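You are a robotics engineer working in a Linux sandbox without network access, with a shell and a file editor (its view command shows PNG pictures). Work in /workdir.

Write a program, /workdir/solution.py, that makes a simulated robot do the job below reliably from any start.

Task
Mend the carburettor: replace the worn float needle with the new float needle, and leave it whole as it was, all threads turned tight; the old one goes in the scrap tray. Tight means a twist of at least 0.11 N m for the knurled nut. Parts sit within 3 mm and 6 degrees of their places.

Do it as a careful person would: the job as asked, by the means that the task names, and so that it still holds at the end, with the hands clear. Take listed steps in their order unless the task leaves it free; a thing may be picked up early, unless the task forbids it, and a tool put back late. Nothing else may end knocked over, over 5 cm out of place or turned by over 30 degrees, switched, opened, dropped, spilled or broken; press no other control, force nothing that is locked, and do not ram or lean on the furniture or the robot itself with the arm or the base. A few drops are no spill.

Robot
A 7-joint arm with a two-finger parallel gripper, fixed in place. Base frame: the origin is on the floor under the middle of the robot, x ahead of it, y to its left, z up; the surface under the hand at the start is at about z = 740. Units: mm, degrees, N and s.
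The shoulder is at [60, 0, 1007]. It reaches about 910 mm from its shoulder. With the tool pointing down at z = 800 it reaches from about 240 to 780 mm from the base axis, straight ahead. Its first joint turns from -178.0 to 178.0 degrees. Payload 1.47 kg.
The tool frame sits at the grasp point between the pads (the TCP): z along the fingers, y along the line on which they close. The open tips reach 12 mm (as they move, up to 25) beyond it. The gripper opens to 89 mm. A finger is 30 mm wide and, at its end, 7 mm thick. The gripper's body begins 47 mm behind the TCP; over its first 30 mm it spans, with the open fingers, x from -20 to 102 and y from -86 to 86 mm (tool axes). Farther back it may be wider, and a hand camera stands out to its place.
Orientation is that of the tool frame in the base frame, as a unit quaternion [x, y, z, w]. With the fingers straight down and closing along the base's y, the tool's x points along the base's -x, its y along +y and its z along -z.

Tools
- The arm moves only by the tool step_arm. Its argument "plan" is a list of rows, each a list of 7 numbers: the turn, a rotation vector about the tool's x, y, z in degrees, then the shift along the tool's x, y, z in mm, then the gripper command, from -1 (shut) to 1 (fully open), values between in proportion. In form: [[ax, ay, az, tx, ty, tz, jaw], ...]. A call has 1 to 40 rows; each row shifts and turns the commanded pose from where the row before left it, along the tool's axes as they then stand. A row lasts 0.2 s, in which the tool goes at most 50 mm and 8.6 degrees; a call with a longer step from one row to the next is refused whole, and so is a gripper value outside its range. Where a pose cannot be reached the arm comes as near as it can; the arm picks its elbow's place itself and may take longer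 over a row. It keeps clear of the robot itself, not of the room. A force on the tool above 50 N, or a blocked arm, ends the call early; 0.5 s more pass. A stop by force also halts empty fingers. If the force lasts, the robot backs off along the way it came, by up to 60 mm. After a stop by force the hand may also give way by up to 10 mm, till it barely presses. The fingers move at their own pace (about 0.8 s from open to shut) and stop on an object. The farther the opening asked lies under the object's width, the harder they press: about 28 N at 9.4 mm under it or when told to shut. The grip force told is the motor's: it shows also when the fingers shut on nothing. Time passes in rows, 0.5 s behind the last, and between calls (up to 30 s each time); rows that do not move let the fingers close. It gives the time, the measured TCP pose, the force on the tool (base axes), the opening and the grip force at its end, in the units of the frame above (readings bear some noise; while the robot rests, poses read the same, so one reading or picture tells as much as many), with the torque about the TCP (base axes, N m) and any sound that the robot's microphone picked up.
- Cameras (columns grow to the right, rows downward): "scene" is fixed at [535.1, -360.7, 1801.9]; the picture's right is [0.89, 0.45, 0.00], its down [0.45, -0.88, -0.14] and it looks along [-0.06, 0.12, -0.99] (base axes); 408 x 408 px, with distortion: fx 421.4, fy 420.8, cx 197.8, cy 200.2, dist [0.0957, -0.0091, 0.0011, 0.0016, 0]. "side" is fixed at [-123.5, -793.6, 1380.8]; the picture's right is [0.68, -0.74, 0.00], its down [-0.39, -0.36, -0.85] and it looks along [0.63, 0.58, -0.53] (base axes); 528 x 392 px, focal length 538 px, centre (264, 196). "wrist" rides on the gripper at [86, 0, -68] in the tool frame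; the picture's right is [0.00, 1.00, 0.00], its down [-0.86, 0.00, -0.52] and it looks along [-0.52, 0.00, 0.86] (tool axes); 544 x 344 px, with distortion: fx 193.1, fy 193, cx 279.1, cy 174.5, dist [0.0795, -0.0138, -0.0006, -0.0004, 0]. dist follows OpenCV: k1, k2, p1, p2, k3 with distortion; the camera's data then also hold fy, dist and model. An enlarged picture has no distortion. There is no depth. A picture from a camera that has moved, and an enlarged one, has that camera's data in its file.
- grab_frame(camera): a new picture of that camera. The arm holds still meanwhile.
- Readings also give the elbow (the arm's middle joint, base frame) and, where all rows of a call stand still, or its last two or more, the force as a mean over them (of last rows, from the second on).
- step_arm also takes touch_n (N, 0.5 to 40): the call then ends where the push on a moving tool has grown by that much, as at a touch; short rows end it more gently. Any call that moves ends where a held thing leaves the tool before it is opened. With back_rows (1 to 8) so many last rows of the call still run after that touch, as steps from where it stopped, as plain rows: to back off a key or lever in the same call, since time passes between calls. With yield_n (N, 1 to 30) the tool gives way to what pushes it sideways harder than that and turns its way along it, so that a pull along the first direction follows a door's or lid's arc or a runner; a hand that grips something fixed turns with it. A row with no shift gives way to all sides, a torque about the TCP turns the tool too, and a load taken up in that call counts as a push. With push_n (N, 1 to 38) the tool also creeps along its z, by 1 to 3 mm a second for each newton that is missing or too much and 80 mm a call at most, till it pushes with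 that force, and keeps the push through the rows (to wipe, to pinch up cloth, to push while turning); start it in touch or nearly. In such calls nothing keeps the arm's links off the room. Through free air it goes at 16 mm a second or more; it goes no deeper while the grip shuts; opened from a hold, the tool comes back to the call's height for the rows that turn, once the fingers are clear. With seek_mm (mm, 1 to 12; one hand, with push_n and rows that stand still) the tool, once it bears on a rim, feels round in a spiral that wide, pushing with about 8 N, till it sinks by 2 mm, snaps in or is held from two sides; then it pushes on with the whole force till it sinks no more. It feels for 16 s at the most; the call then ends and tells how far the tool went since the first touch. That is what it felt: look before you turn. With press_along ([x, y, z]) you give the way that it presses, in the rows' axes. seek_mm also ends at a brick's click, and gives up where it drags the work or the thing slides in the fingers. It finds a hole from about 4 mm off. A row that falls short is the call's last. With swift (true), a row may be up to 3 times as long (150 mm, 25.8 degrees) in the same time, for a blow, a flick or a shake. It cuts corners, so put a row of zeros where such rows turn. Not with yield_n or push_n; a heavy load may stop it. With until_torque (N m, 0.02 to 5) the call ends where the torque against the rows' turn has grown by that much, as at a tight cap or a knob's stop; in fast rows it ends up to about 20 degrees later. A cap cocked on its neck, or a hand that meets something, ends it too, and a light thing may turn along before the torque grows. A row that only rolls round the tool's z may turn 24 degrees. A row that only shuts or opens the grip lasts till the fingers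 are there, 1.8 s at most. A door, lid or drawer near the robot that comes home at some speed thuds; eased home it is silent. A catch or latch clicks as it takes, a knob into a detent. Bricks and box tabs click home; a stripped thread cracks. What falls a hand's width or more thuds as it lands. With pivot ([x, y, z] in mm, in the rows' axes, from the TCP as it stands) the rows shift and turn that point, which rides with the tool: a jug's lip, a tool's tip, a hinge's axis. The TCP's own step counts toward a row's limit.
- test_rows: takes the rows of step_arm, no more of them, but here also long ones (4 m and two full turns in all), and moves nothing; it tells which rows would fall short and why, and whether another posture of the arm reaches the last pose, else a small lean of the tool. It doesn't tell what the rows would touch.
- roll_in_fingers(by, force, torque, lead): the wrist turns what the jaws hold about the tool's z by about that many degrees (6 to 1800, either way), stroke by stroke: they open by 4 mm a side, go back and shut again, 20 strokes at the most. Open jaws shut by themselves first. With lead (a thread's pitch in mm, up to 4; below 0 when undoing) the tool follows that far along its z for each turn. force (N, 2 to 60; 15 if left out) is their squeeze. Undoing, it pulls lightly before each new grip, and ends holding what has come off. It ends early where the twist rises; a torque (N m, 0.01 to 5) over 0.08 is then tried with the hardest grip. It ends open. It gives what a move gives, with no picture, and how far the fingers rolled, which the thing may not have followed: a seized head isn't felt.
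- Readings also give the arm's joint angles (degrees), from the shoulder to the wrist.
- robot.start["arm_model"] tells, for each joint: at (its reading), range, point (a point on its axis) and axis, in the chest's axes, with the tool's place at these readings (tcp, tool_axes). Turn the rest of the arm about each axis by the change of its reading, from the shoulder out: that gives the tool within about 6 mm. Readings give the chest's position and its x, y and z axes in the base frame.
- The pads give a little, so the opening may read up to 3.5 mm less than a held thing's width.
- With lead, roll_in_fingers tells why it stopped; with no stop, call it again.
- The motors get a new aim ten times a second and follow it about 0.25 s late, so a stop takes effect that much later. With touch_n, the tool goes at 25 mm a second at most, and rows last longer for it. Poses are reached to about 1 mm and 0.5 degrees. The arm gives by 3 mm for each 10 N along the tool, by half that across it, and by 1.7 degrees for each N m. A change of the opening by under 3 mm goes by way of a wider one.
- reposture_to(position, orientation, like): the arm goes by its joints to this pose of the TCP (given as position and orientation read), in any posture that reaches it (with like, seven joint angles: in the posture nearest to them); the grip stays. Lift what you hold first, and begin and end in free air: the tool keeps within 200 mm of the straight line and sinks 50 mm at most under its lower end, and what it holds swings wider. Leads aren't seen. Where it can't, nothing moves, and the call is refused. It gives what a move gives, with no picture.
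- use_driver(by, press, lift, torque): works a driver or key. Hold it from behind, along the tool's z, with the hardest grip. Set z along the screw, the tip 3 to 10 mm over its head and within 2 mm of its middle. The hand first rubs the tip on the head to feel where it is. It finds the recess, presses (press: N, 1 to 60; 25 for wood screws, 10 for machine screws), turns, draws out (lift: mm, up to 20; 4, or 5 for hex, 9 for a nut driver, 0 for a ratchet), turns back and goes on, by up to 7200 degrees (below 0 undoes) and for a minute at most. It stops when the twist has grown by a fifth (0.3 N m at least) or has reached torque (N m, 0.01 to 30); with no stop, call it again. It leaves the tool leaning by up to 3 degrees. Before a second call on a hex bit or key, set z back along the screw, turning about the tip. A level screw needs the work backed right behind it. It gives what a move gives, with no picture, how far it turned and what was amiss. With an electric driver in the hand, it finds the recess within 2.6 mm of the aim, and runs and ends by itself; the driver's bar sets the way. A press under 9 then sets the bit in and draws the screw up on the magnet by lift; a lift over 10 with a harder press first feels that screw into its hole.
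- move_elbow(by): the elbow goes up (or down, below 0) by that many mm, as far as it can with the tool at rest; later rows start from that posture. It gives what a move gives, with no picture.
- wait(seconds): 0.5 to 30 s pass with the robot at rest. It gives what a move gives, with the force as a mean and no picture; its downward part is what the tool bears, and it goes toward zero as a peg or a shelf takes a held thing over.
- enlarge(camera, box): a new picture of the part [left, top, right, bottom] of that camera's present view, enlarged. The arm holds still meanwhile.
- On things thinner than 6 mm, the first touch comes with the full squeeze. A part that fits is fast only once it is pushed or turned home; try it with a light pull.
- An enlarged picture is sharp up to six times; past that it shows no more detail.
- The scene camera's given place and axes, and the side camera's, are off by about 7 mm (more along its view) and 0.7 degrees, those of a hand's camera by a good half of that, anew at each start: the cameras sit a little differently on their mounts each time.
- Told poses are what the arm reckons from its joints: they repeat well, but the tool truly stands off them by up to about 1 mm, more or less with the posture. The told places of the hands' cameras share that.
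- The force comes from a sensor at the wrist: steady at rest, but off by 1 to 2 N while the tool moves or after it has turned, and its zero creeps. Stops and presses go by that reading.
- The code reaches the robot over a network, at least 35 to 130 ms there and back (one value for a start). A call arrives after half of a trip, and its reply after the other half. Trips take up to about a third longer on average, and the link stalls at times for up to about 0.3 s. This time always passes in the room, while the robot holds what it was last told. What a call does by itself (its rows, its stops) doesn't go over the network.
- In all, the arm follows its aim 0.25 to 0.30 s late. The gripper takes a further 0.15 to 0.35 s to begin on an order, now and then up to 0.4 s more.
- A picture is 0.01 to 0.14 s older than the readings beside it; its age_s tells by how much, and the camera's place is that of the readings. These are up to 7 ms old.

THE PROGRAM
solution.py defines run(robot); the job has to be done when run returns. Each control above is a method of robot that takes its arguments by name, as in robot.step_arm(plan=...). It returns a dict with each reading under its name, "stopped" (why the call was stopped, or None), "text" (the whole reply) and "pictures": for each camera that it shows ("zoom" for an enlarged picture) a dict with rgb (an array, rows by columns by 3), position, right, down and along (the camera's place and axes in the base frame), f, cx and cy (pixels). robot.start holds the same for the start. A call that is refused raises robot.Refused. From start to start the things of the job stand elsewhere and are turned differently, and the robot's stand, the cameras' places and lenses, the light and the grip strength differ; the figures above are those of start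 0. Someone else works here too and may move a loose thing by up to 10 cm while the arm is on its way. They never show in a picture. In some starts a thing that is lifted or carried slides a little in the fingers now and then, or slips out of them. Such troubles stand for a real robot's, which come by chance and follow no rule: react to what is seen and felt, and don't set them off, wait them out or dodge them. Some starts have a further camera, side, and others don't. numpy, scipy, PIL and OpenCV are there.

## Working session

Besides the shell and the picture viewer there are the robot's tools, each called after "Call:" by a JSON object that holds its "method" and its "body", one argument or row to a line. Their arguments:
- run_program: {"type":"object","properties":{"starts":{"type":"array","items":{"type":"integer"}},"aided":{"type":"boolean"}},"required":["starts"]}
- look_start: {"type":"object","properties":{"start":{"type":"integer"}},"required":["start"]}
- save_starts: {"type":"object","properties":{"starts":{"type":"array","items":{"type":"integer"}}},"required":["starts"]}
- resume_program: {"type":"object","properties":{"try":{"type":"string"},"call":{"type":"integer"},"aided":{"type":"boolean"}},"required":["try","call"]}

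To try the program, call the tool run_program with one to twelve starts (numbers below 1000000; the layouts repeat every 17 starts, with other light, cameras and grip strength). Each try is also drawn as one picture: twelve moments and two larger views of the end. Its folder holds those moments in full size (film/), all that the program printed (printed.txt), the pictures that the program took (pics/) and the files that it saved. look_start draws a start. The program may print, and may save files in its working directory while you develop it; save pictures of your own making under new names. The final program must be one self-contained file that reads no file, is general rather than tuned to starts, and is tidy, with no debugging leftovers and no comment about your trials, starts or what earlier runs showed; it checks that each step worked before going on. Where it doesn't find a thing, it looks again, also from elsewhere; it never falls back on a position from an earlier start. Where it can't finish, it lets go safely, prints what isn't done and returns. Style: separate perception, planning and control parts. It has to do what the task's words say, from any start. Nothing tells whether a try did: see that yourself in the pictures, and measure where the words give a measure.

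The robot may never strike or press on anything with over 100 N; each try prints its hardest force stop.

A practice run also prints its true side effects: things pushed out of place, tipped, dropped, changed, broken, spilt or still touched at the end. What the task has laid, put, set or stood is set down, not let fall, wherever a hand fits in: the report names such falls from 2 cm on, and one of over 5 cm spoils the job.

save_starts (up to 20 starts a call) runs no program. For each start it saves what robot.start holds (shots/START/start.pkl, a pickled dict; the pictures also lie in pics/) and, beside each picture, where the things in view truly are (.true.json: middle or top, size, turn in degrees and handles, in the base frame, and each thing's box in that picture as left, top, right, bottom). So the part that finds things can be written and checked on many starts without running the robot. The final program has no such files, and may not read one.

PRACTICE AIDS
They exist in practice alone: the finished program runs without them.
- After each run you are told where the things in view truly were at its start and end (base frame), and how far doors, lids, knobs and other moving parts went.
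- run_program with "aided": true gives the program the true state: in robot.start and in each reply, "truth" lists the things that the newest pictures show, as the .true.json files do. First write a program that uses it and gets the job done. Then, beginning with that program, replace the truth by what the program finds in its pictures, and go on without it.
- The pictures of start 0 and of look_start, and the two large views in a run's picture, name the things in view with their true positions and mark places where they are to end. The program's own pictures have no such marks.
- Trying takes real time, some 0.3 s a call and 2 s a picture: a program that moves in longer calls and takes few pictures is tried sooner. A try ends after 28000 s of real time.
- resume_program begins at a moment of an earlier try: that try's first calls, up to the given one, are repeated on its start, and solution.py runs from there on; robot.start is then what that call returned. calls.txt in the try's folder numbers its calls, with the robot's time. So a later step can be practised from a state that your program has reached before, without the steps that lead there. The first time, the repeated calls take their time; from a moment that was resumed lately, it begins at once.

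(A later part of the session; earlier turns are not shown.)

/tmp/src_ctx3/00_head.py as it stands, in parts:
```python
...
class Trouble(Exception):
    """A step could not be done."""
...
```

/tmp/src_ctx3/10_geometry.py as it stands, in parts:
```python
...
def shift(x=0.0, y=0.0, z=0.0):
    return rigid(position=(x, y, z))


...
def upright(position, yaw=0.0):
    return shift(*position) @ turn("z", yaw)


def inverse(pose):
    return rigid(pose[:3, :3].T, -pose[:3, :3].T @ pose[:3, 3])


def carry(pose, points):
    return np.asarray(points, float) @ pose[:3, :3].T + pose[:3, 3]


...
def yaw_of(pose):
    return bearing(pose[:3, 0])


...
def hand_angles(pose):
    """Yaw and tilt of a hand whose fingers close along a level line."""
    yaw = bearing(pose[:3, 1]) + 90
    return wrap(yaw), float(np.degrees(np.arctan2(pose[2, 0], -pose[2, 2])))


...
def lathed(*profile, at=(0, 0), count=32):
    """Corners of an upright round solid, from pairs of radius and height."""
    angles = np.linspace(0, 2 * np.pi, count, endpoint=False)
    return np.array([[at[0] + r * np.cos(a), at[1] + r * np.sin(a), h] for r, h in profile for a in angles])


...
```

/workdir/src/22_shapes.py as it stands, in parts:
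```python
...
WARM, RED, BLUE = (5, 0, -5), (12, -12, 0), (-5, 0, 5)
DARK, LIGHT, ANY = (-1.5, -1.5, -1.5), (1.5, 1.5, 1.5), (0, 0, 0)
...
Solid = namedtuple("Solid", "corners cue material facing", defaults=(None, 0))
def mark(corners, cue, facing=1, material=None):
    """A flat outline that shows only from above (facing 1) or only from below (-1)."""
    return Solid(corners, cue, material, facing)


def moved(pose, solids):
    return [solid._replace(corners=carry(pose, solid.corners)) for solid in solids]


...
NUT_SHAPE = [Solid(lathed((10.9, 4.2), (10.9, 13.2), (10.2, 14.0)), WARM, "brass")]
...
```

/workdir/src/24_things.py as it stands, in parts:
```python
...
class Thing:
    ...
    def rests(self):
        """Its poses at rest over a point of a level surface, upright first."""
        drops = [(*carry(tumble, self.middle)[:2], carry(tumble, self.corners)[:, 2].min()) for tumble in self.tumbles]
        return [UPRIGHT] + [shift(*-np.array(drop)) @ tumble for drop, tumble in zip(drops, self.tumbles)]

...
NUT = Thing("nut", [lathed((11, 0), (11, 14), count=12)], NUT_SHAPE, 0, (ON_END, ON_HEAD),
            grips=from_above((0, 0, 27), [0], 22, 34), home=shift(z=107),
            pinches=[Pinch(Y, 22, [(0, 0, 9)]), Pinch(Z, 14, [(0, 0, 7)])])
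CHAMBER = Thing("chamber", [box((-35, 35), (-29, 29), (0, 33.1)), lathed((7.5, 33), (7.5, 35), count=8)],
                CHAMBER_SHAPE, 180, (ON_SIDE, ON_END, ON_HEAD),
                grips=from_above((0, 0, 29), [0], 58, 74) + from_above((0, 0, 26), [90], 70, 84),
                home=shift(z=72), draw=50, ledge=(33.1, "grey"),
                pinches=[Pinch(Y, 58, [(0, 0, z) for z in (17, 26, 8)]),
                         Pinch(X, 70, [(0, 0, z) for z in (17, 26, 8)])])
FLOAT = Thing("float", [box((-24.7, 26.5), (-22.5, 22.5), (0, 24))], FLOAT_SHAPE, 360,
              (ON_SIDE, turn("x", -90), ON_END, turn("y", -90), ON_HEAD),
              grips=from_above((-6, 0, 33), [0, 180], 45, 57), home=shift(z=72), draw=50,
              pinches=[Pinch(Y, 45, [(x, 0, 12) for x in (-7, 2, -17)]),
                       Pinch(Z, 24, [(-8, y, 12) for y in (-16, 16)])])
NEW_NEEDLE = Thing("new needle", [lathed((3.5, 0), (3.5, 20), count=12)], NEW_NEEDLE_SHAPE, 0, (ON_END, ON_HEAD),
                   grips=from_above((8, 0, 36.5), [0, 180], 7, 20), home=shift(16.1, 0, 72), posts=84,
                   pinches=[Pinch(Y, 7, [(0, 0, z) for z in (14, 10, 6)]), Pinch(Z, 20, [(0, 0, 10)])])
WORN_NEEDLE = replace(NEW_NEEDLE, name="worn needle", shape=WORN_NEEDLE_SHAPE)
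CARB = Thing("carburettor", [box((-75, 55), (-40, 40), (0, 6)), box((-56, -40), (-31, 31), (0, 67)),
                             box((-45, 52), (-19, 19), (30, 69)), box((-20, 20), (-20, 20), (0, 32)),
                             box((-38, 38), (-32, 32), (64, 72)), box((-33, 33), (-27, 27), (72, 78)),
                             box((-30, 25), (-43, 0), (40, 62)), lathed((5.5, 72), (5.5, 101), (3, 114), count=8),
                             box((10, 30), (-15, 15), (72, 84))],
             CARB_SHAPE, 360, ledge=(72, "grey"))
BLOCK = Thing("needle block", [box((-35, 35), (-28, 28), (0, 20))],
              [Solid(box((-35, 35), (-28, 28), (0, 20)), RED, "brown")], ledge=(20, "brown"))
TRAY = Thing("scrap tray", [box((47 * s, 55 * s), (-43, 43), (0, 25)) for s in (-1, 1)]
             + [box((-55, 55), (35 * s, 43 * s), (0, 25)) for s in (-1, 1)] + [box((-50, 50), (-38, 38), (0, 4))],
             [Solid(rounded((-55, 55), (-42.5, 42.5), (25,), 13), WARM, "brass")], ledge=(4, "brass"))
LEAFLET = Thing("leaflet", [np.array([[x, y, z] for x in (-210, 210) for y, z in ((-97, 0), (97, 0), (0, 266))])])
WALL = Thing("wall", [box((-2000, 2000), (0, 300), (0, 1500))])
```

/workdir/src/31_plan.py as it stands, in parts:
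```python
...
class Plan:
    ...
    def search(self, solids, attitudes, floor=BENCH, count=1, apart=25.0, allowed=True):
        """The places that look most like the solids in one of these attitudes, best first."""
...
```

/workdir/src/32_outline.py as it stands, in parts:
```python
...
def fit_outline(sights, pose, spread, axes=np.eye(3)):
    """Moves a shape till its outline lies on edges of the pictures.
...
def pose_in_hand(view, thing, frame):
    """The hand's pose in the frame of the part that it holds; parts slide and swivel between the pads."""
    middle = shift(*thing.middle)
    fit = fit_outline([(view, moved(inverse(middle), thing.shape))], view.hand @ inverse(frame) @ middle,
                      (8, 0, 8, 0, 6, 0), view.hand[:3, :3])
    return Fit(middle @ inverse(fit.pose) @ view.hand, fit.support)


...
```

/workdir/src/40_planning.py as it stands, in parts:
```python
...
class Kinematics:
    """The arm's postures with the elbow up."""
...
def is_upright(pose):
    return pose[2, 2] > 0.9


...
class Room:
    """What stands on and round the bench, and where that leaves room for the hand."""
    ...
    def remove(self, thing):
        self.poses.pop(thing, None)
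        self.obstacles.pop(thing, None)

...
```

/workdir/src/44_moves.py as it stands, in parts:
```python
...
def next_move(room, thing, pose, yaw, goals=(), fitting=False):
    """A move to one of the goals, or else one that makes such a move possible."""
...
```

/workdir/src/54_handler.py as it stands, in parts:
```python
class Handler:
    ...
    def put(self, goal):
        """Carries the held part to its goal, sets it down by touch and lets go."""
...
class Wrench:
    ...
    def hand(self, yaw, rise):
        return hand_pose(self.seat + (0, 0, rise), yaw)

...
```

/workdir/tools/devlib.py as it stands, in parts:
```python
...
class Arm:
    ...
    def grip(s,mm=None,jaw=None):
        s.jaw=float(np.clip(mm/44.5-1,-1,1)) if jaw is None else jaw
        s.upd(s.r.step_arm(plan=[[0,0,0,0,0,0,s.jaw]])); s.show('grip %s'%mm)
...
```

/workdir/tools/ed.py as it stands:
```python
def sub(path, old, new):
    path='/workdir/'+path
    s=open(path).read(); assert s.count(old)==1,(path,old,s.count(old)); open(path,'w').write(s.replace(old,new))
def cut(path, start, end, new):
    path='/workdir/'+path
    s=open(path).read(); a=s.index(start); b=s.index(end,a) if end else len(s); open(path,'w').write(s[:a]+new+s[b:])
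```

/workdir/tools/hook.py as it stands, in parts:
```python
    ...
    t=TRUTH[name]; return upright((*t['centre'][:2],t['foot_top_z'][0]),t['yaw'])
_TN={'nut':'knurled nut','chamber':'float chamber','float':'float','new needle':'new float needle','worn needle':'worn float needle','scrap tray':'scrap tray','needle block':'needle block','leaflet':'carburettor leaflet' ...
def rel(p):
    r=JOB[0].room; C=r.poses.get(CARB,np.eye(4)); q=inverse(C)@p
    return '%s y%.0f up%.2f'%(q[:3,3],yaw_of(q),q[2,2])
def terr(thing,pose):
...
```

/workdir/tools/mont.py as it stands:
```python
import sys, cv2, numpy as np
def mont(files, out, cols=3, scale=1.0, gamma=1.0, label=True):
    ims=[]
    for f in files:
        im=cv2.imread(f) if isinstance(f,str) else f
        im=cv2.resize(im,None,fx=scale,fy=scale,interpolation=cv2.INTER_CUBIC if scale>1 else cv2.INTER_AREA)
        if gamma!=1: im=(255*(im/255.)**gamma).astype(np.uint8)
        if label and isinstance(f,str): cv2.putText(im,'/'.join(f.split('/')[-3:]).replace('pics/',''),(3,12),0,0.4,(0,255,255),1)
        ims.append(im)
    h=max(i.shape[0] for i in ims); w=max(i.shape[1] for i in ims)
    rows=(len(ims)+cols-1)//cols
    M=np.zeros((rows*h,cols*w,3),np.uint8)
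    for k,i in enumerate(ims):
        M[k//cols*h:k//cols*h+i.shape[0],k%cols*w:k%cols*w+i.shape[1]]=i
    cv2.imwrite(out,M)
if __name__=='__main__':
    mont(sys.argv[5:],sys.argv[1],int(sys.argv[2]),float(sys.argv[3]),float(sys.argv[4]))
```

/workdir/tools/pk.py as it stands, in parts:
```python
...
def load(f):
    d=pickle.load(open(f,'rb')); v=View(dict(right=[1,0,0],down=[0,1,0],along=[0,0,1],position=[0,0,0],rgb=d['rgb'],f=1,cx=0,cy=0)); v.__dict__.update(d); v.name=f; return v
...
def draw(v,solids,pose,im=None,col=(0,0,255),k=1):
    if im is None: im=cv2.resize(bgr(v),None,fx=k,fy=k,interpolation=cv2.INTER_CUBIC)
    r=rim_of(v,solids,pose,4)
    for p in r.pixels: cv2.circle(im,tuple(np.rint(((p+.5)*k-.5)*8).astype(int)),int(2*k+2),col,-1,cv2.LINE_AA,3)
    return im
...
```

View /tmp/a.png

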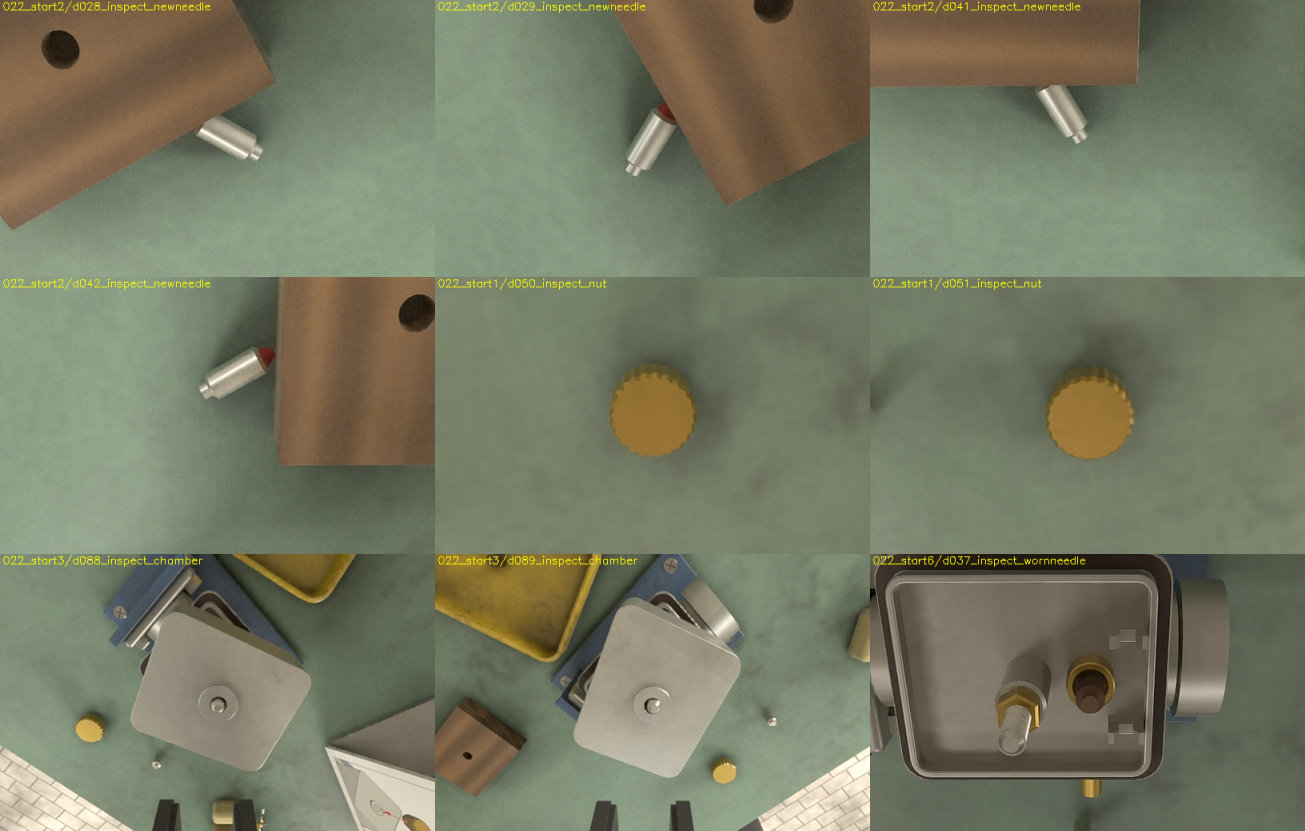

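```bash
cd /workdir && awk '$1>=160 && $1<=175' runs/022_start6/log.txt | cut -c1-220; for s in 0 1 2 3 4 6; do echo == $s; python3 - <<EOF
import re
for l in open('runs/022_start$s/log.txt'):
    m=re.search(r'F\[([^\]]*)\] T\[([^\]]*)\]',l)
    if m:
        F=[float(x) for x in m.group(1).split()]; T=[float(x) for x in m.group(2).split(',')]
        if (max(map(abs,F))>4.5 or max(map(abs,T))>0.3) and 'roll' not in l: print(l[:190].rstrip())
EOF
done
```

```text
160 t294 step_arm set_opening<release<put<carry_out n1 {} p[546.  401.8 774.5] a[-180.    -0.1] F[-0.1 -0.2  0.2] T[0.03, -0.02, 0.0] op56.8 g0 j[  21.4 -129.3] 
161 t295 step_arm follow<go<release<put n4 {} p[545.7 402.1 804.6] a[-180.    -0.1] F[ 0.2 -0.1 -0.2] T[0.01, 0.02, -0.01] op56.8 g0 j[  22.5 -129.8] 
162 t298 step_arm follow<go<travel<g n9 {} p[580.4 395.9 849.2] a[-180.    0.] F[0. 0. 0.] T[0.0, -0.01, 0.0] op56.8 g0 j[  22.8 -133.4] 
164 t302 step_arm follow<go<travel<g n16 {} p[546.7 373.8 849.6] a[90.   0.1] F[ 2.4 -0.7 -2.3] T[0.11, 0.34, 0.03] op56.8 g0 j[  8.3 -49.1] 
166 t309 step_arm follow<go<travel<g n22 {} p[ 571.9  107.8 1074.2] a[45.1 31. ] F[ 3.6 -0.3 -3. ] T[0.19, 0.26, 0.26] op56.8 g0 j[ -2.7 -52.9] 
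170 t315 step_arm follow<go<travel<g n18 {} p[475.6 269.  919.9] a[45.1 -0. ] F[ 3.  -0.9 -2.8] T[0.13, 0.42, 0.03] op56.8 g0 j[ 15.4 -10.2] 
172 t318 step_arm follow<go<travel<g n15 {} p[484.3 309.1 920. ] a[-44.9  -0.1] F[ 3. -1. -3.] T[0.14, 0.43, 0.03] op56.8 g0 j[ 9.4 82.7] 
174 t321 step_arm set_opening<reach_for<take<g n1 {} p[484.3 309.1 920.1] a[-44.9  -0.1] F[ 3.2 -1.  -3. ] T[0.14, 0.44, 0.03] op20.0 g0 j[ 9.4 82.7] 
175 t324 step_arm follow<go<travel<g n8 {} p[494.1 290.4 880.4] a[-44.9  -0.1] F[ 3.1 -1.  -3. ] T[0.14, 0.45, 0.04] op20.0 g0 j[ 8.4 80.6] 
== 0
== 1
== 2
== 3
262 t495 step_arm set_opening<reach_for<take<g n1 {} p[535.7 142.5 836.8] a[-74.9  -0. ] F[-19.2  -7.7  12.3] T[0.21, 0.16, 0.31] op22.8 g13 j[-2.7 90.6]
== 4
2 t9 reposture_to reposture<swing_to<survey<run n0 {} p[ 405.4  -86.1 1119.8] a[ 0.1 31. ] F[-8.1  2.2  2.4] T[-0.36, -0.86, -0.17] op88.8 g0 j[ -0.9 -22.7]
3 t10 step_arm follow<go<swing_to<survey n2 {} p[ 406.   -86.  1067.9] a[ 0.1 31. ] F[-8.1  2.4  2.8] T[-0.38, -0.82, -0.17] op88.8 g0 j[ -1.1 -23.9]
6 t16 step_arm set_opening<calibrate<g<survey n1 {} p[ 405.8  -86.1 1067.6] a[ 0. 31.] F[-7.7  2.5  2.5] T[-0.41, -0.8, -0.2] op7.6 g0 j[ -1.1 -23.9]
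8 t18 step_arm set_opening<calibrate<g<survey n1 {} p[ 405.8  -86.1 1067.6] a[ 0. 31.] F[-7.8  2.4  2.5] T[-0.39, -0.82, -0.18] op39.5 g0 j[ -1.1 -23.9]
10 t19 step_arm set_opening<calibrate<g<survey n1 {} p[ 405.8  -86.1 1067.6] a[ 0. 31.] F[-7.7  2.3  2.5] T[-0.37, -0.8, -0.18] op69.7 g0 j[ -1.1 -23.9]
21 t30 step_arm set_opening<feel_floor<g<survey n1 {} p[ 405.8  -86.1 1067.7] a[ 0. 31.] F[-8.1  2.3  2.5] T[-0.36, -0.85, -0.18] op19.9 g0 j[ -1.1 -23.9]
22 t35 step_arm follow<go<travel<g n21 {} p[422.7  65.8 771.8] a[-0.3  0.2] F[-10.3   1.8   2.2] T[-0.34, -1.55, 0.01] op19.9 g0 j[24.6 14. ]
25 t44 step_arm follow<go<travel<g n22 {} p[451.1 -58.9 939.7] a[-89.9   0.2] F[ 2.8 -0.6 -0.6] T[0.11, 0.41, 0.0] op19.9 g0 j[22.4 76.5]
29 t52 step_arm follow<go<travel<g n16 {} p[ 454.7 -109.9  939.9] a[89.9  0.2] F[ 2.4 -0.2 -0.5] T[0.05, 0.37, -0.01] op19.9 g0 j[  -0.6 -105.5]
31 t56 step_arm follow<go<travel<g n13 {} p[ 412.5 -207.9  839.3] a[89.9  0.2] F[ 2.7 -0.4 -0.7] T[0.07, 0.4, -0.01] op19.9 g0 j[ -10.2 -120.7]
36 t69 step_arm follow<go<travel<g n31 {} p[ 399.8 -183.9  795. ] a[-179.3   -0.1] F[10.2 -2.3 -1.8] T[0.41, 1.52, -0.02] op18.8 g0 j[  0.5 150.9]
41 t82 step_arm follow<go<travel<g n26 {} p[455.6 -39.4 899.9] a[-90.   89.9] F[-2.9 -0.3  1.7] T[0.22, -0.01, 0.42] op6.7 g28 j[ 19.3 158.5]
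46 t95 step_arm follow<go<travel<g n21 {} p[453.8 -35.9 951.7] a[-90.2  -0.1] F[-4.7  1.6 -0.5] T[-0.25, -0.69, 0.01] op18.8 g0 j[-2.7 85.4]
48 t99 step_arm follow<go<travel<g n15 {} p[430.3 -62.4 951.4] a[-0.3  0.1] F[-7.6  2.1  0.4] T[-0.34, -1.13, 0.01] op18.8 g0 j[-14.3  -5.1]
50 t102 step_arm set_opening<reach_for<take<g n1 {} p[430.3 -62.4 951.4] a[-0.3  0.1] F[-8.   2.7  0.3] T[-0.44, -1.18, 0.03] op19.9 g0 j[-14.3  -5.1]
51 t106 step_arm follow<go<travel<g n15 {} p[451.9 -53.9 912.6] a[-59.9  -0.1] F[-6.5  1.4  0.3] T[-0.24, -0.96, 0.02] op19.9 g0 j[-6.6 53.1]
62 t128 step_arm follow<go<travel<g n15 {} p[ 325.1 -146.8  846.2] a[0.1 0.1] F[-3.4  0.9  0.5] T[-0.15, -0.51, 0.01] op19.9 g0 j[-28.3 -16.7]
64 t132 step_arm follow<go<travel<g n14 {} p[429.4 -87.  950.4] a[0.1 0.1] F[-3.3  0.4  0.6] T[-0.09, -0.49, 0.0] op19.9 g0 j[-18.5  -8.1]
76 t155 step_arm set_opening<squeeze<regrip<undo n1 {} p[454.9 -85.3 875. ] a[-102.5   -0. ] F[ 1.4  0.2 -0.4] T[0.0, 0.32, -0.02] op21.6 g28 j[-5.4 90.7]
106 t214 step_arm set_opening<squeeze<regrip<undo n1 {} p[455.  -84.5 878.7] a[-102.3    0.2] F[ 1.  -0.4 -0.1] T[0.1, 0.31, -0.02] op21.6 g28 j[-2.  90.8]
194 t392 step_arm follow<go<travel<g n18 {} p[ 418.2 -291.7  810.6] a[-120.3   -0.1] F[ 2.2 -0.1 -0.5] T[0.03, 0.33, 0.0] op6.7 g28 j[ 0.6 81.3]
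203 t411 step_arm follow<go<travel<g n18 {} p[ 396.5 -286.3  850.9] a[-0.3  0.1] F[-5.4  1.6  1.1] T[-0.28, -0.8, 0.0] op19.9 g0 j[-24.3 -42.5]
207 t419 step_arm follow<go<travel<g n12 {} p[ 347.1 -120.2  847.5] a[-90.2   0.1] F[-2.5  0.4  0.5] T[-0.08, -0.37, -0.01] op19.9 g0 j[-17.2  74.3]
209 t423 step_arm follow<go<travel<g n16 {} p[ 323.9 -147.5  847.6] a[-0.3 -0. ] F[-5.1  1.7  0.9] T[-0.3, -0.74, 0.0] op19.9 g0 j[-37.1 -12.2]
210 t424 move_elbow raise_elbow<travel<g<look n0 {'by': 200} p[ 323.8 -147.5  847.5] a[-0.3 -0. ] F[-5.4  1.3  0.7] T[-0.23, -0.81, 0.0] op19.9 g0 j[-29.1 -16.3]
212 t426 step_arm set_opening<reach_for<take<g n1 {} p[ 323.9 -147.5  847.5] a[-0.3 -0. ] F[-5.4  1.5  0.8] T[-0.27, -0.8, 0.01] op19.9 g0 j[-29.2 -16.3]
213 t428 step_arm follow<go<travel<g n8 {} p[ 340.8 -146.2  807.5] a[-0.3 -0. ] F[-5.4  1.   0.8] T[-0.2, -0.8, 0.01] op19.9 g0 j[-31.3 -18.3]
214 t429 move_elbow raise_elbow<travel<g<reach_for n0 {'by': 200} p[ 340.9 -146.2  807.6] a[-0.3 -0. ] F[-5.5  1.6  1.2] T[-0.28, -0.81, 0.0] op19.9 g0 j[-31.3 -18.3]
215 t430 move_elbow raise_elbow<travel<g<reach_for n0 {'by': 200} p[ 340.8 -146.2  807.6] a[-0.3 -0. ] F[-5.4  1.2  1. ] T[-0.22, -0.81, 0.01] op19.9 g0 j[-31.3 -18.3]
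219 t442 step_arm follow<go<travel<g n24 {} p[ 454.1 -109.7  879.5] a[90.2 -0.2] F[ 3.3 -0.8 -0.7] T[0.14, 0.5, -0.01] op6.7 g27 j[ -37.3 -101.8]
220 t443 move_elbow raise_elbow<travel<g<hover n0 {'by': 200} p[ 454.2 -109.7  879.6] a[90.2 -0.2] F[ 3.4 -0.5 -1. ] T[0.09, 0.51, -0.01] op6.7 g28 j[ -37.3 -101.8]
221 t444 move_elbow raise_elbow<travel<g<hover n0 {'by': 200} p[ 454.2 -109.7  879.6] a[90.2 -0.2] F[ 3.6 -0.6 -0.8] T[0.11, 0.53, -0.01] op6.7 g28 j[ -37.3 -101.8]
223 t445 step_arm follow<go<recover<g n5 {} p[ 454.2 -109.6  924.9] a[90.1 -0.1] F[ 3.4 -0.9 -1. ] T[0.15, 0.51, -0.01] op6.7 g28 j[-35.7 -99.5]
241 t481 step_arm follow<go<travel<g n28 {} p[ 453.7 -108.8  879.1] a[90.2 -0.1] F[ 2.8 -0.7 -0.1] T[0.12, 0.42, 0.0] op6.7 g28 j[ -15.5 -104.3]
243 t483 step_arm follow<go<recover<g n5 {} p[ 454.  -108.9  923.6] a[90.3 -0.1] F[ 2.7 -0.5 -0.9] T[0.09, 0.4, -0.01] op6.7 g27 j[ -15.1 -103.4]
258 t515 step_arm follow<go<travel<g n28 {} p[ 454.  -108.8  879.2] a[90.4  0.2] F[ 2.8 -0.4 -0.2] T[0.07, 0.42, 0.0] op6.7 g27 j[ -11.5 -105.1]
260 t517 step_arm follow<go<recover<g n5 {} p[ 453.9 -108.7  923.8] a[90.4  0.1] F[ 2.3 -0.6 -0.6] T[0.11, 0.34, 0.0] op6.7 g27 j[ -11.2 -104.4]
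275 t549 step_arm follow<go<travel<g n27 {} p[ 454.2 -108.5  879.2] a[90.2 -0.2] F[ 3.1 -0.3 -0.1] T[0.06, 0.45, -0.01] op6.7 g27 j[  -8.8 -104.7]
277 t550 step_arm follow<go<recover<g n5 {} p[ 453.9 -108.7  924. ] a[90.2 -0.2] F[ 2.9 -0.6 -0.6] T[0.1, 0.43, 0.0] op6.7 g28 j[  -8.7 -104.2]
292 t582 step_arm follow<go<travel<g n20 {} p[ 454.2 -108.2  879.9] a[-89.4  -0.2] F[ 2.7 -1.1 -0.3] T[0.18, 0.39, -0.01] op6.7 g28 j[16.8 72.5]
294 t583 step_arm follow<go<seat<put n1 {} p[ 454.1 -108.2  879.8] a[-89.4  -0.2] F[ 2.5 -1.2 -0.5] T[0.2, 0.37, -0.01] op6.7 g28 j[16.8 72.5]
302 t597 step_arm follow<go<travel<g n15 {} p[ 429.  -102.5  918.9] a[0.7 0. ] F[-3.2  0.5  0.4] T[-0.1, -0.48, 0.01] op19.9 g0 j[  5.3 -17.5]
304 t601 step_arm follow<go<travel<g n17 {} p[336.8 121.5 849.1] a[0.7 0. ] F[-3.   0.5  0.8] T[-0.1, -0.45, 0.01] op19.9 g0 j[30.   9.6]
322 t638 step_arm follow<go<travel<g n16 {} p[428.7 -87.1 921.2] a[0.3 0.1] F[-3.2  0.4  0.3] T[-0.07, -0.47, 0.01] op56.8 g0 j[  0.4 -13.8]
324 t641 step_arm follow<go<travel<g n13 {} p[565.9 -43.2 854.1] a[-29.4  -0.1] F[-3.1  0.3  0.6] T[-0.06, -0.46, 0.01] op56.8 g0 j[ 5.1 25.7]
330 t657 step_arm follow<go<travel<g n8 {} p[588.9 -54.4 799.3] a[60.  -0.1] F[-2.1 -0.1 -0.2] T[0.01, -0.31, 0.0] op73.9 g0 j[-12.5 -71.2]
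334 t666 step_arm follow<go<travel<g n14 {} p[454.5 -84.3 891.7] a[90.2  0.1] F[ 2.4 -0.2 -1. ] T[0.04, 0.35, -0.01] op58.0 g28 j[ -14.1 -100.6]
336 t667 step_arm follow<go<seat<put n1 {} p[454.4 -85.3 891.3] a[90.2  0.1] F[ 2.2  0.4 -0.8] T[-0.05, 0.32, -0.01] op58.0 g28 j[ -14.2 -100.7]
343 t682 step_arm follow<go<travel<g n16 {} p[429.  -86.8 926. ] a[ 0.3 -0.1] F[-3.1  0.8  0.4] T[-0.15, -0.47, 0.0] op74.5 g0 j[ -5.8 -12.2]
345 t685 step_arm follow<go<travel<g n14 {} p[399.2  63.5 843.7] a[ 0.3 -0.1] F[-3.1  0.7  0.6] T[-0.12, -0.46, 0.01] op74.5 g0 j[8.8 7.9]
373 t742 step_arm set_opening<regrip<do_up<g n1 {} p[454.4 -84.9 879.2] a[-101.9   -0.2] F[ 2.2 -0.7 -0.2] T[0.12, 0.33, 0.0] op33.6 g0 j[-2.  89.8]
421 t838 step_arm follow<go<travel<g n15 {} p[429.8 -80.7 951.2] a[-13.8   0. ] F[-2.2  0.1  0.3] T[-0.02, -0.32, 0.01] op33.9 g0 j[-0.4  1.7]
423 t840 step_arm follow<go<stand_clear<run n2 {} p[429.1 -80.4 999.4] a[-13.8   0. ] F[-2.8 -0.3 -0.2] T[0.05, -0.41, 0.0] op33.9 g0 j[-0.4  1.7]
== 6
22 t34 step_arm follow<go<travel<g n20 {} p[337.9 251.2 770.5] a[45.2  0. ] F[ 3.  -0.9 -2.9] T[0.13, 0.43, 0.04] op20.4 g0 j[ 7.6 -1.8]
164 t302 step_arm follow<go<travel<g n16 {} p[546.7 373.8 849.6] a[90.   0.1] F[ 2.4 -0.7 -2.3] T[0.11, 0.34, 0.03] op56.8 g0 j[  8.3 -49.1]
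170 t315 step_arm follow<go<travel<g n18 {} p[475.6 269.  919.9] a[45.1 -0. ] F[ 3.  -0.9 -2.8] T[0.13, 0.42, 0.03] op56.8 g0 j[ 15.4 -10.2]
172 t318 step_arm follow<go<travel<g n15 {} p[484.3 309.1 920. ] a[-44.9  -0.1] F[ 3. -1. -3.] T[0.14, 0.43, 0.03] op56.8 g0 j[ 9.4 82.7]
174 t321 step_arm set_opening<reach_for<take<g n1 {} p[484.3 309.1 920.1] a[-44.9  -0.1] F[ 3.2 -1.  -3. ] T[0.14, 0.44, 0.03] op20.0 g0 j[ 9.4 82.7]
175 t324 step_arm follow<go<travel<g n8 {} p[494.1 290.4 880.4] a[-44.9  -0.1] F[ 3.1 -1.  -3. ] T[0.14, 0.45, 0.04] op20.0 g0 j[ 8.4 80.6]
221 t421 step_arm follow<go<travel<g n15 {} p[442.8 200.3 806.8] a[-180.     0.1] F[-3.3  0.9  3.1] T[-0.13, -0.47, -0.05] op6.8 g26 j[  -6.7 -153.8]
228 t434 step_arm follow<go<travel<g n16 {} p[429.1 172.3 847.2] a[90.2 -0. ] F[ 2.6 -0.8 -2.5] T[0.12, 0.36, 0.03] op20.0 g0 j[-10.7 -65. ]
230 t436 step_arm set_opening<reach_for<take<g n1 {} p[429.1 172.3 847.2] a[90.2 -0. ] F[ 2.4 -0.8 -2.4] T[0.11, 0.34, 0.03] op20.0 g0 j[-10.7 -65. ]
231 t438 step_arm follow<go<travel<g n9 {} p[434.2 207.1 807.3] a[90.9  0.2] F[ 2.4 -0.7 -2.4] T[0.11, 0.35, 0.03] op20.0 g0 j[ -8.  -63.5]
347 t674 step_arm follow<go<hover<start_thread n1 {} p[489.6 294.1 909.9] a[124.9   7.3] F[-2.3  0.5  1.1] T[-0.11, -0.33, -0.06] op22.0 g27 j[ -26.8 -103.4]
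```

```bash
cd /workdir && ls tools shots | head -70 | tr '\n' ' '; cat > tools/rooms.py <<'EOF'
from pk import *
import time
ALL={t.name:t for t in (NUT,CHAMBER,FLOAT,NEW_NEEDLE,WORN_NEEDLE,CARB,BLOCK,TRAY,LEAFLET,WALL)}
def room_of(f):
    v=load(f); s=int(f.split('_start')[1].split('/')[0])
    st=pickle.load(open(f'/workdir/shots/{s%17}/start.pkl','rb'))
    r=Room(Kinematics(st)); r.floor=v.floor
    for n,p in v.poses.items():
        if n in ALL: r.put(ALL[n],p,{'wall':10,'leaflet':6,'scrap tray':3,'needle block':3}.get(n,1))
    r.half_width=218; r.bench=v.poses['wall']@shift(y=-218)
    return r,v
def rel(r,p):
    q=inverse(r.poses[CARB])@p; return '%s y%.0f up%.2f'%(q[:3,3].round(0),yaw_of(q),q[2,2])
EOF
cat > tools/t20.py <<'EOF'
from rooms import *
r,v=room_of(glob.glob('/workdir/runs/022_start1/d090*')[0])
for t in (NUT,CHAMBER,FLOAT,NEW_NEEDLE):
    keep=r.poses[t]; r.remove(t)
    for k,rest in enumerate(t.rests[1:]):
        pose=r.poses[CARB]@upright((-30,-120,0),40)@rest
        if t is not NUT: r.remove(NUT)
        out=[]
        t0=time.time()
        for i in range(4):
            r.put(t,pose)
            import signal
            def h(*a): raise Trouble('timeout')
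            signal.signal(signal.SIGALRM,h); signal.alarm(25)
            try: m=next_move(r,t,pose,0)
            except Trouble as e: out.append(str(e)); break
            finally: signal.alarm(0)
            out.append('w%d tilt %.0f>%.0f up%.0f'%(m.grip.width,hand_angles(m.source@m.grip.frame)[1],hand_angles(m.goal@m.grip.frame)[1],m.goal[2,2]))
            pose=m.goal
            if is_upright(pose): break
        print(t.name,k,out,'%.0fs'%(time.time()-t0),flush=True)
    r.put(t,keep)
EOF
python3 tools/t20.py
```

```text
shots: 0 1 10 11 12 13 14 15 16 2 3 4 5 6 7 8 9  tools: ba.py dev.sh devlib.py ed.py exp.sh hook.py hook2.py lst.py mk.sh mont.py orth.py pk.py plane.py t1.py t10.py t11.py t12.py t13.py t14.py t15.py t16.py t17.py t18.py t19.py t2.py t3.py t4.py t5.py t6.py t7.py t8.py t9.py t_kin.py nut 0 ['timeout'] 25s
nut 1 ['timeout'] 25s
chamber 0 ['w70 tilt -30>60 up1'] 0s
chamber 1 ['w58 tilt -20>70 up1'] 0s
chamber 2 ['w70 tilt 50>-40 up0', 'w70 tilt -35>55 up1'] 1s
float 0 ['timeout'] 25s
float 1 ['timeout'] 25s
float 2 ['w45 tilt -20>70 up1'] 0s
float 3 ['w45 tilt -20>70 up1'] 0s
float 4 ['w45 tilt -10>80 up0', 'w45 tilt 0>0 up0', 'w45 tilt -20>70 up1'] 1s
new needle 0 ['w7 tilt 0>90 up1'] 0s
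new needle 1 ['timeout'] 25s
```

```bash
cd /workdir && cat > tools/t21.py <<'EOF'
from pk import *
fs=sorted(glob.glob('/workdir/runs/0[12]*/d*check_hold_nut.pkl'))
shapes={'old':NUT_SHAPE,
 'top':[Solid(lathed((10.9, 4.2), (10.9, 13.2), (10.2, 14.0)), WARM, "brass"), mark(lathed((10.2,14)),ANY)],
 'b':[Solid(lathed((10.6, 4.0), (10.6, 13.2), (10.0, 14.0)), WARM, "brass"), mark(lathed((10.2,14)),ANY)],
 'c':[Solid(lathed((10.6, 3.0), (10.6, 13.2), (10.0, 14.0)), WARM, "brass"), mark(lathed((10.2,14)),ANY)]}
ims=[]
for f in fs:
    v=load(f); out=f[14:31]
    for k,sh in shapes.items():
        NUT.shape=sh; fr=NUT.grips[0].frame
        r=pose_in_hand(v,NUT,fr); q=inverse(r.pose); e=carry(q,NUT.middle)-carry(inverse(fr),NUT.middle)
        out+=' | %s %.2f %5.1f %5.1f r%5.1f'%(k,r.support,e[0],e[2],Rotation.from_matrix((q@fr)[:3,:3]).as_rotvec(degrees=True)[1])
        if k=='top' and len(ims)<6 and ('022_start6' in f or '022_start0' in f): ims.append(draw(v,sh,v.hand@q,k=1.5)[50:450,200:650])
    print(out)
mont(ims,'/tmp/a.png',3,1)
EOF
python3 tools/t21.py
```

```text
019_start5/d021_c | old 0.72  -1.2   0.6 r -4.5 | top 0.76   0.2  -0.7 r -0.6 | b 0.76   1.1  -1.5 r -0.2 | c 0.76  -1.4   0.5 r -1.9
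019_start5/d062_c | old 0.64  -1.0   0.3 r -3.2 | top 0.71   0.4  -0.9 r -0.4 | b 0.71   1.3  -1.8 r  0.1 | c 0.70  -1.3   0.4 r -1.7
022_start0/d021_c | old 0.70  -1.6   0.9 r -3.7 | top 0.75  -0.5  -0.1 r -0.5 | b 0.76   0.5  -0.9 r  0.0 | c 0.74  -1.7   0.7 r -1.5
022_start0/d063_c | old 0.67  -0.6   3.2 r -4.0 | top 0.72   1.2   1.5 r  1.9 | b 0.72   1.8   1.0 r  2.2 | c 0.73  -0.3   2.6 r  0.8
022_start1/d049_c | old 0.71   0.2   0.8 r -3.3 | top 0.74   1.1  -0.1 r -0.2 | b 0.74   2.0  -0.9 r  0.3 | c 0.73  -0.2   1.0 r -1.4
022_start3/d021_c | old 0.75  -1.2   0.8 r -3.9 | top 0.75  -1.4   1.0 r -5.9 | b 0.74  -0.3   0.0 r -5.3 | c 0.75  -1.3   0.5 r -0.8
022_start4/d025_c | old 0.73  -0.1   0.9 r -3.2 | top 0.77   0.5   0.3 r -0.9 | b 0.77   1.4  -0.6 r -0.4 | c 0.76  -0.9   1.3 r -2.2
022_start4/d077_c | old 0.49  -0.1   0.2 r -4.3 | top 0.59   0.2   0.1 r -0.9 | b 0.59   1.2  -0.7 r -0.1 | c 0.58  -1.4   1.4 r -2.1
022_start6/d021_c | old 0.77  -0.9   1.4 r -4.0 | top 0.76  -1.5   2.0 r -6.7 | b 0.76  -0.3   1.0 r -6.1 | c 0.77  -1.3   1.5 r -1.6
022_start6/d073_c | old 0.51   0.4  -0.5 r -7.1 | top 0.60  -1.1   1.3 r -6.9 | b 0.60  -0.4   0.8 r -6.2 | c 0.59  -1.3   1.2 r -1.7
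022_start6/d074_c | old 0.77  -0.2   0.6 r -3.9 | top 0.78  -1.1   1.4 r -8.1 | b 0.77  -0.1   0.5 r -7.5 | c 0.78  -0.9   0.9 r -2.4
022_start6/d077_c | old 0.50   1.0  -0.5 r -7.5 | top 0.59   0.8   0.1 r -0.7 | b 0.59   1.5  -0.4 r -0.0 | c 0.58  -0.7   1.3 r -1.6
022_start6/d078_c | old 0.76   0.1   0.8 r -3.8 | top 0.78   0.7   0.3 r -1.7 | b 0.77   0.2   0.8 r -7.8 | c 0.77  -0.6   1.2 r -2.8
022_start6/d081_c | old 0.50  -0.0  -0.2 r -7.3 | top 0.58   0.3  -0.1 r -0.5 | b 0.59  -0.4   0.7 r -6.2 | c 0.59  -1.3   1.2 r -1.5
022_start6/d082_c | old 0.77  -0.6   0.9 r -3.9 | top 0.77  -1.3   1.6 r -7.5 | b 0.77  -0.1   0.5 r -7.0 | c 0.77  -1.0   1.0 r -2.1
022_start6/d085_c | old 0.51   0.8  -1.1 r -7.9 | top 0.59   0.2   0.2 r -0.5 | b 0.59   0.8  -0.3 r -0.0 | c 0.60  -1.3   1.4 r -1.5
```

View /tmp/a.png

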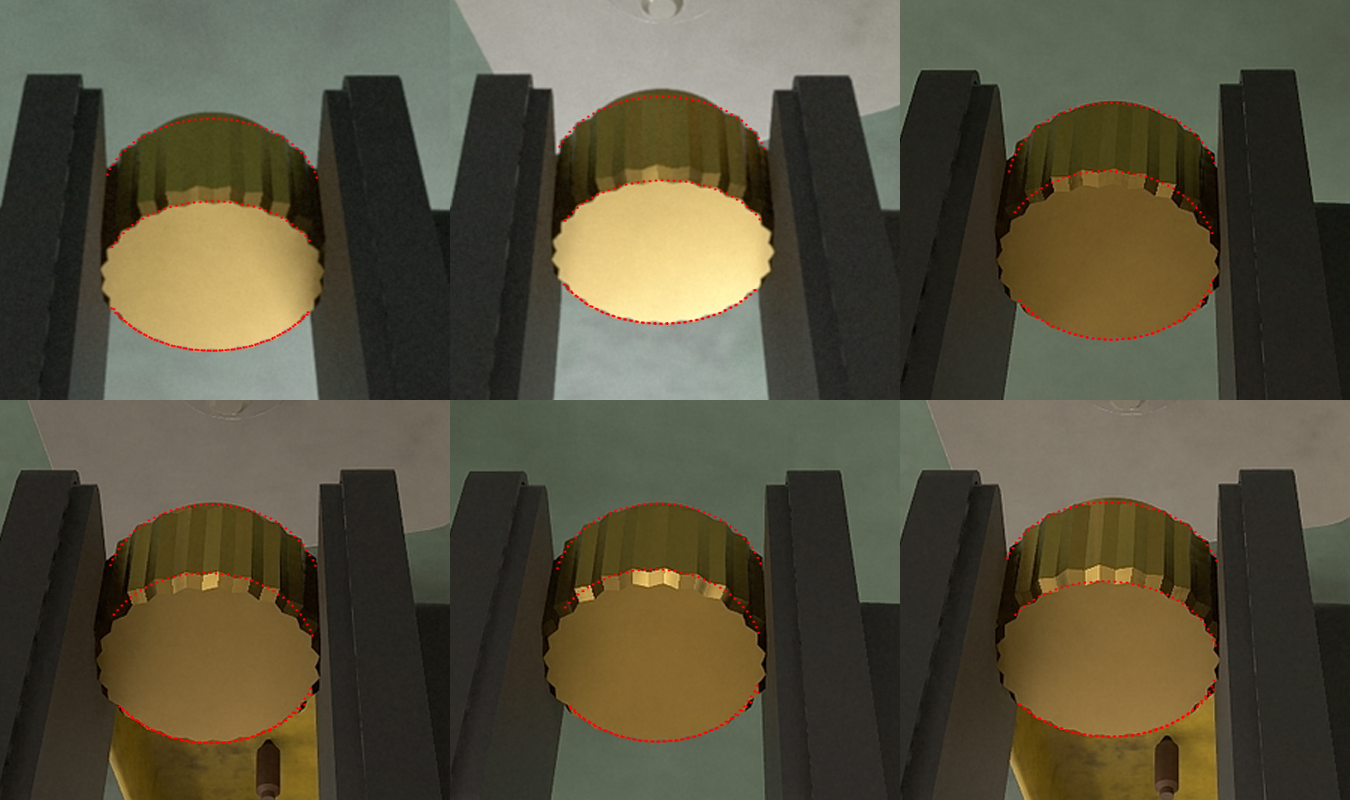

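```bash
cd /workdir && python3 - <<'EOF'
import sys; sys.path.insert(0,'tools')
from ed import *
sub('src/32_outline.py','''    middle = shift(*thing.middle)
    fit = fit_outline([(view, moved(inverse(middle), thing.shape))], view.hand @ inverse(frame) @ middle,
                      (8, 0, 8, 0, 6, 0), view.hand[:3, :3])''','''    middle, swivel = shift(*thing.middle), 6 if thing.period else 0
    fit = fit_outline([(view, moved(inverse(middle), thing.shape))], view.hand @ inverse(frame) @ middle,
                      (8, 0, 8, 0, swivel, 0), view.hand[:3, :3])''')
EOF
cat > tools/t21.py <<'EOF'
from pk import *
fs=sorted(glob.glob('/workdir/runs/0[12]*/d*check_hold_nut.pkl'))
col=lambda r:Solid(lathed((r,0),(r,4.2)),WARM)
K=lambda r,t:Solid(lathed((r, 4.2), (r, 13.2), (t, 14.0)), WARM, "brass")
shapes={'old':NUT_SHAPE,'c8':[K(10.9,10.2),col(8)],'c85':[K(10.9,10.2),col(8.5)],'d':[K(10.7,10.2),col(8.5)],'e':[K(10.7,10.2),col(8.5),mark(lathed((10.2,14)),ANY)],'f':[K(10.7,10.2),mark(lathed((10.2,14)),ANY)]}
for f in fs:
    v=load(f); out=f[14:29]
    for k,sh in shapes.items():
        NUT.shape=sh; fr=NUT.grips[0].frame
        r=pose_in_hand(v,NUT,fr); q=inverse(r.pose); e=carry(q,NUT.middle)-carry(inverse(fr),NUT.middle)
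        out+=' | %s %.2f %4.1f %4.1f'%(k,r.support,e[0],e[2])
    print(out)
EOF
python3 tools/t21.py
```

```text
019_start5/d021 | old 0.70  0.4 -0.9 | c8 0.73 -0.4 -0.3 | c85 0.72 -1.7  0.7 | d 0.69 -1.4  0.5 | e 0.72  0.2 -0.7 | f 0.76  1.1 -1.4
019_start5/d062 | old 0.62  0.1 -0.7 | c8 0.65 -0.5 -0.2 | c85 0.63 -2.0  0.9 | d 0.58 -2.0  0.9 | e 0.68  0.0 -0.7 | f 0.71  1.0 -1.5
022_start0/d021 | old 0.68 -0.0 -0.4 | c8 0.72 -1.3  0.4 | c85 0.69 -2.7  1.5 | d 0.69 -1.9  0.9 | e 0.71 -0.6 -0.1 | f 0.75  0.3 -0.7
022_start0/d063 | old 0.65  0.4  2.2 | c8 0.70 -0.1  2.6 | c85 0.69 -1.3  3.4 | d 0.66 -1.2  3.3 | e 0.72 -1.5  3.6 | f 0.68 -0.1  2.5
022_start1/d049 | old 0.70  1.1 -0.1 | c8 0.71  0.6  0.3 | c85 0.69 -0.7  1.3 | d 0.67 -0.5  1.2 | e 0.71  1.0 -0.0 | f 0.73  1.7 -0.6
022_start3/d021 | old 0.75  0.0 -0.4 | c8 0.76 -0.8  0.2 | c85 0.74 -2.0  1.1 | d 0.72 -1.0  0.3 | e 0.73 -0.5  0.0 | f 0.75  0.3 -0.7
022_start4/d025 | old 0.73  0.7  0.1 | c8 0.74  0.2  0.5 | c85 0.73 -0.9  1.3 | d 0.69 -0.9  1.3 | e 0.71  0.9 -0.1 | f 0.77  1.4 -0.5
022_start4/d077 | old 0.47  0.6 -0.4 | c8 0.52  0.5 -0.4 | c85 0.47  3.6 -4.9 | d 0.46  4.6 -6.0 | e 0.55  0.5 -0.2 | f 0.59  1.3 -0.8
022_start6/d021 | old 0.76  0.4  0.3 | c8 0.78 -0.5  0.9 | c85 0.75 -1.5  1.7 | d 0.70 -1.5  1.7 | e 0.74 -0.3  0.8 | f 0.77  0.9 -0.1
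022_start6/d073 | old 0.47  2.2 -2.1 | c8 0.55  1.5 -1.6 | c85 0.53  0.4 -0.9 | d 0.50  0.4 -0.9 | e 0.57 -0.3  0.4 | f 0.58  1.2 -0.8
022_start6/d074 | old 0.76  1.0 -0.6 | c8 0.77  0.1  0.1 | c85 0.75 -0.8  0.8 | d 0.72 -0.5  0.6 | e 0.72  0.6 -0.3 | f 0.77  1.9 -1.2
022_start6/d077 | old 0.47  3.2 -2.5 | c8 0.53  2.1 -1.6 | c85 0.51  1.3 -1.2 | d 0.51  2.1 -2.0 | e 0.56  0.6  0.3 | f 0.58  1.6 -0.4
022_start6/d078 | old 0.75  1.2 -0.2 | c8 0.76  0.4  0.4 | c85 0.74 -0.7  1.2 | d 0.70 -0.8  1.3 | e 0.69  1.2 -0.2 | f 0.77  2.2 -0.9
022_start6/d081 | old 0.46  3.1 -3.2 | c8 0.53  2.0 -2.3 | c85 0.52  1.1 -1.9 | d 0.48  1.0 -1.7 | e 0.56 -0.1  0.2 | f 0.58  1.1 -0.7
022_start6/d082 | old 0.75  0.5 -0.1 | c8 0.77 -0.2  0.4 | c85 0.75 -1.2  1.2 | d 0.72 -1.3  1.2 | e 0.73  0.1  0.2 | f 0.78  1.3 -0.8
022_start6/d085 | old 0.44  1.4 -1.3 | c8 0.51  1.4 -1.5 | c85 0.52  1.8 -2.6 | d 0.50  1.9 -2.6 | e 0.55  0.1  0.2 | f 0.58  1.0 -0.5
```

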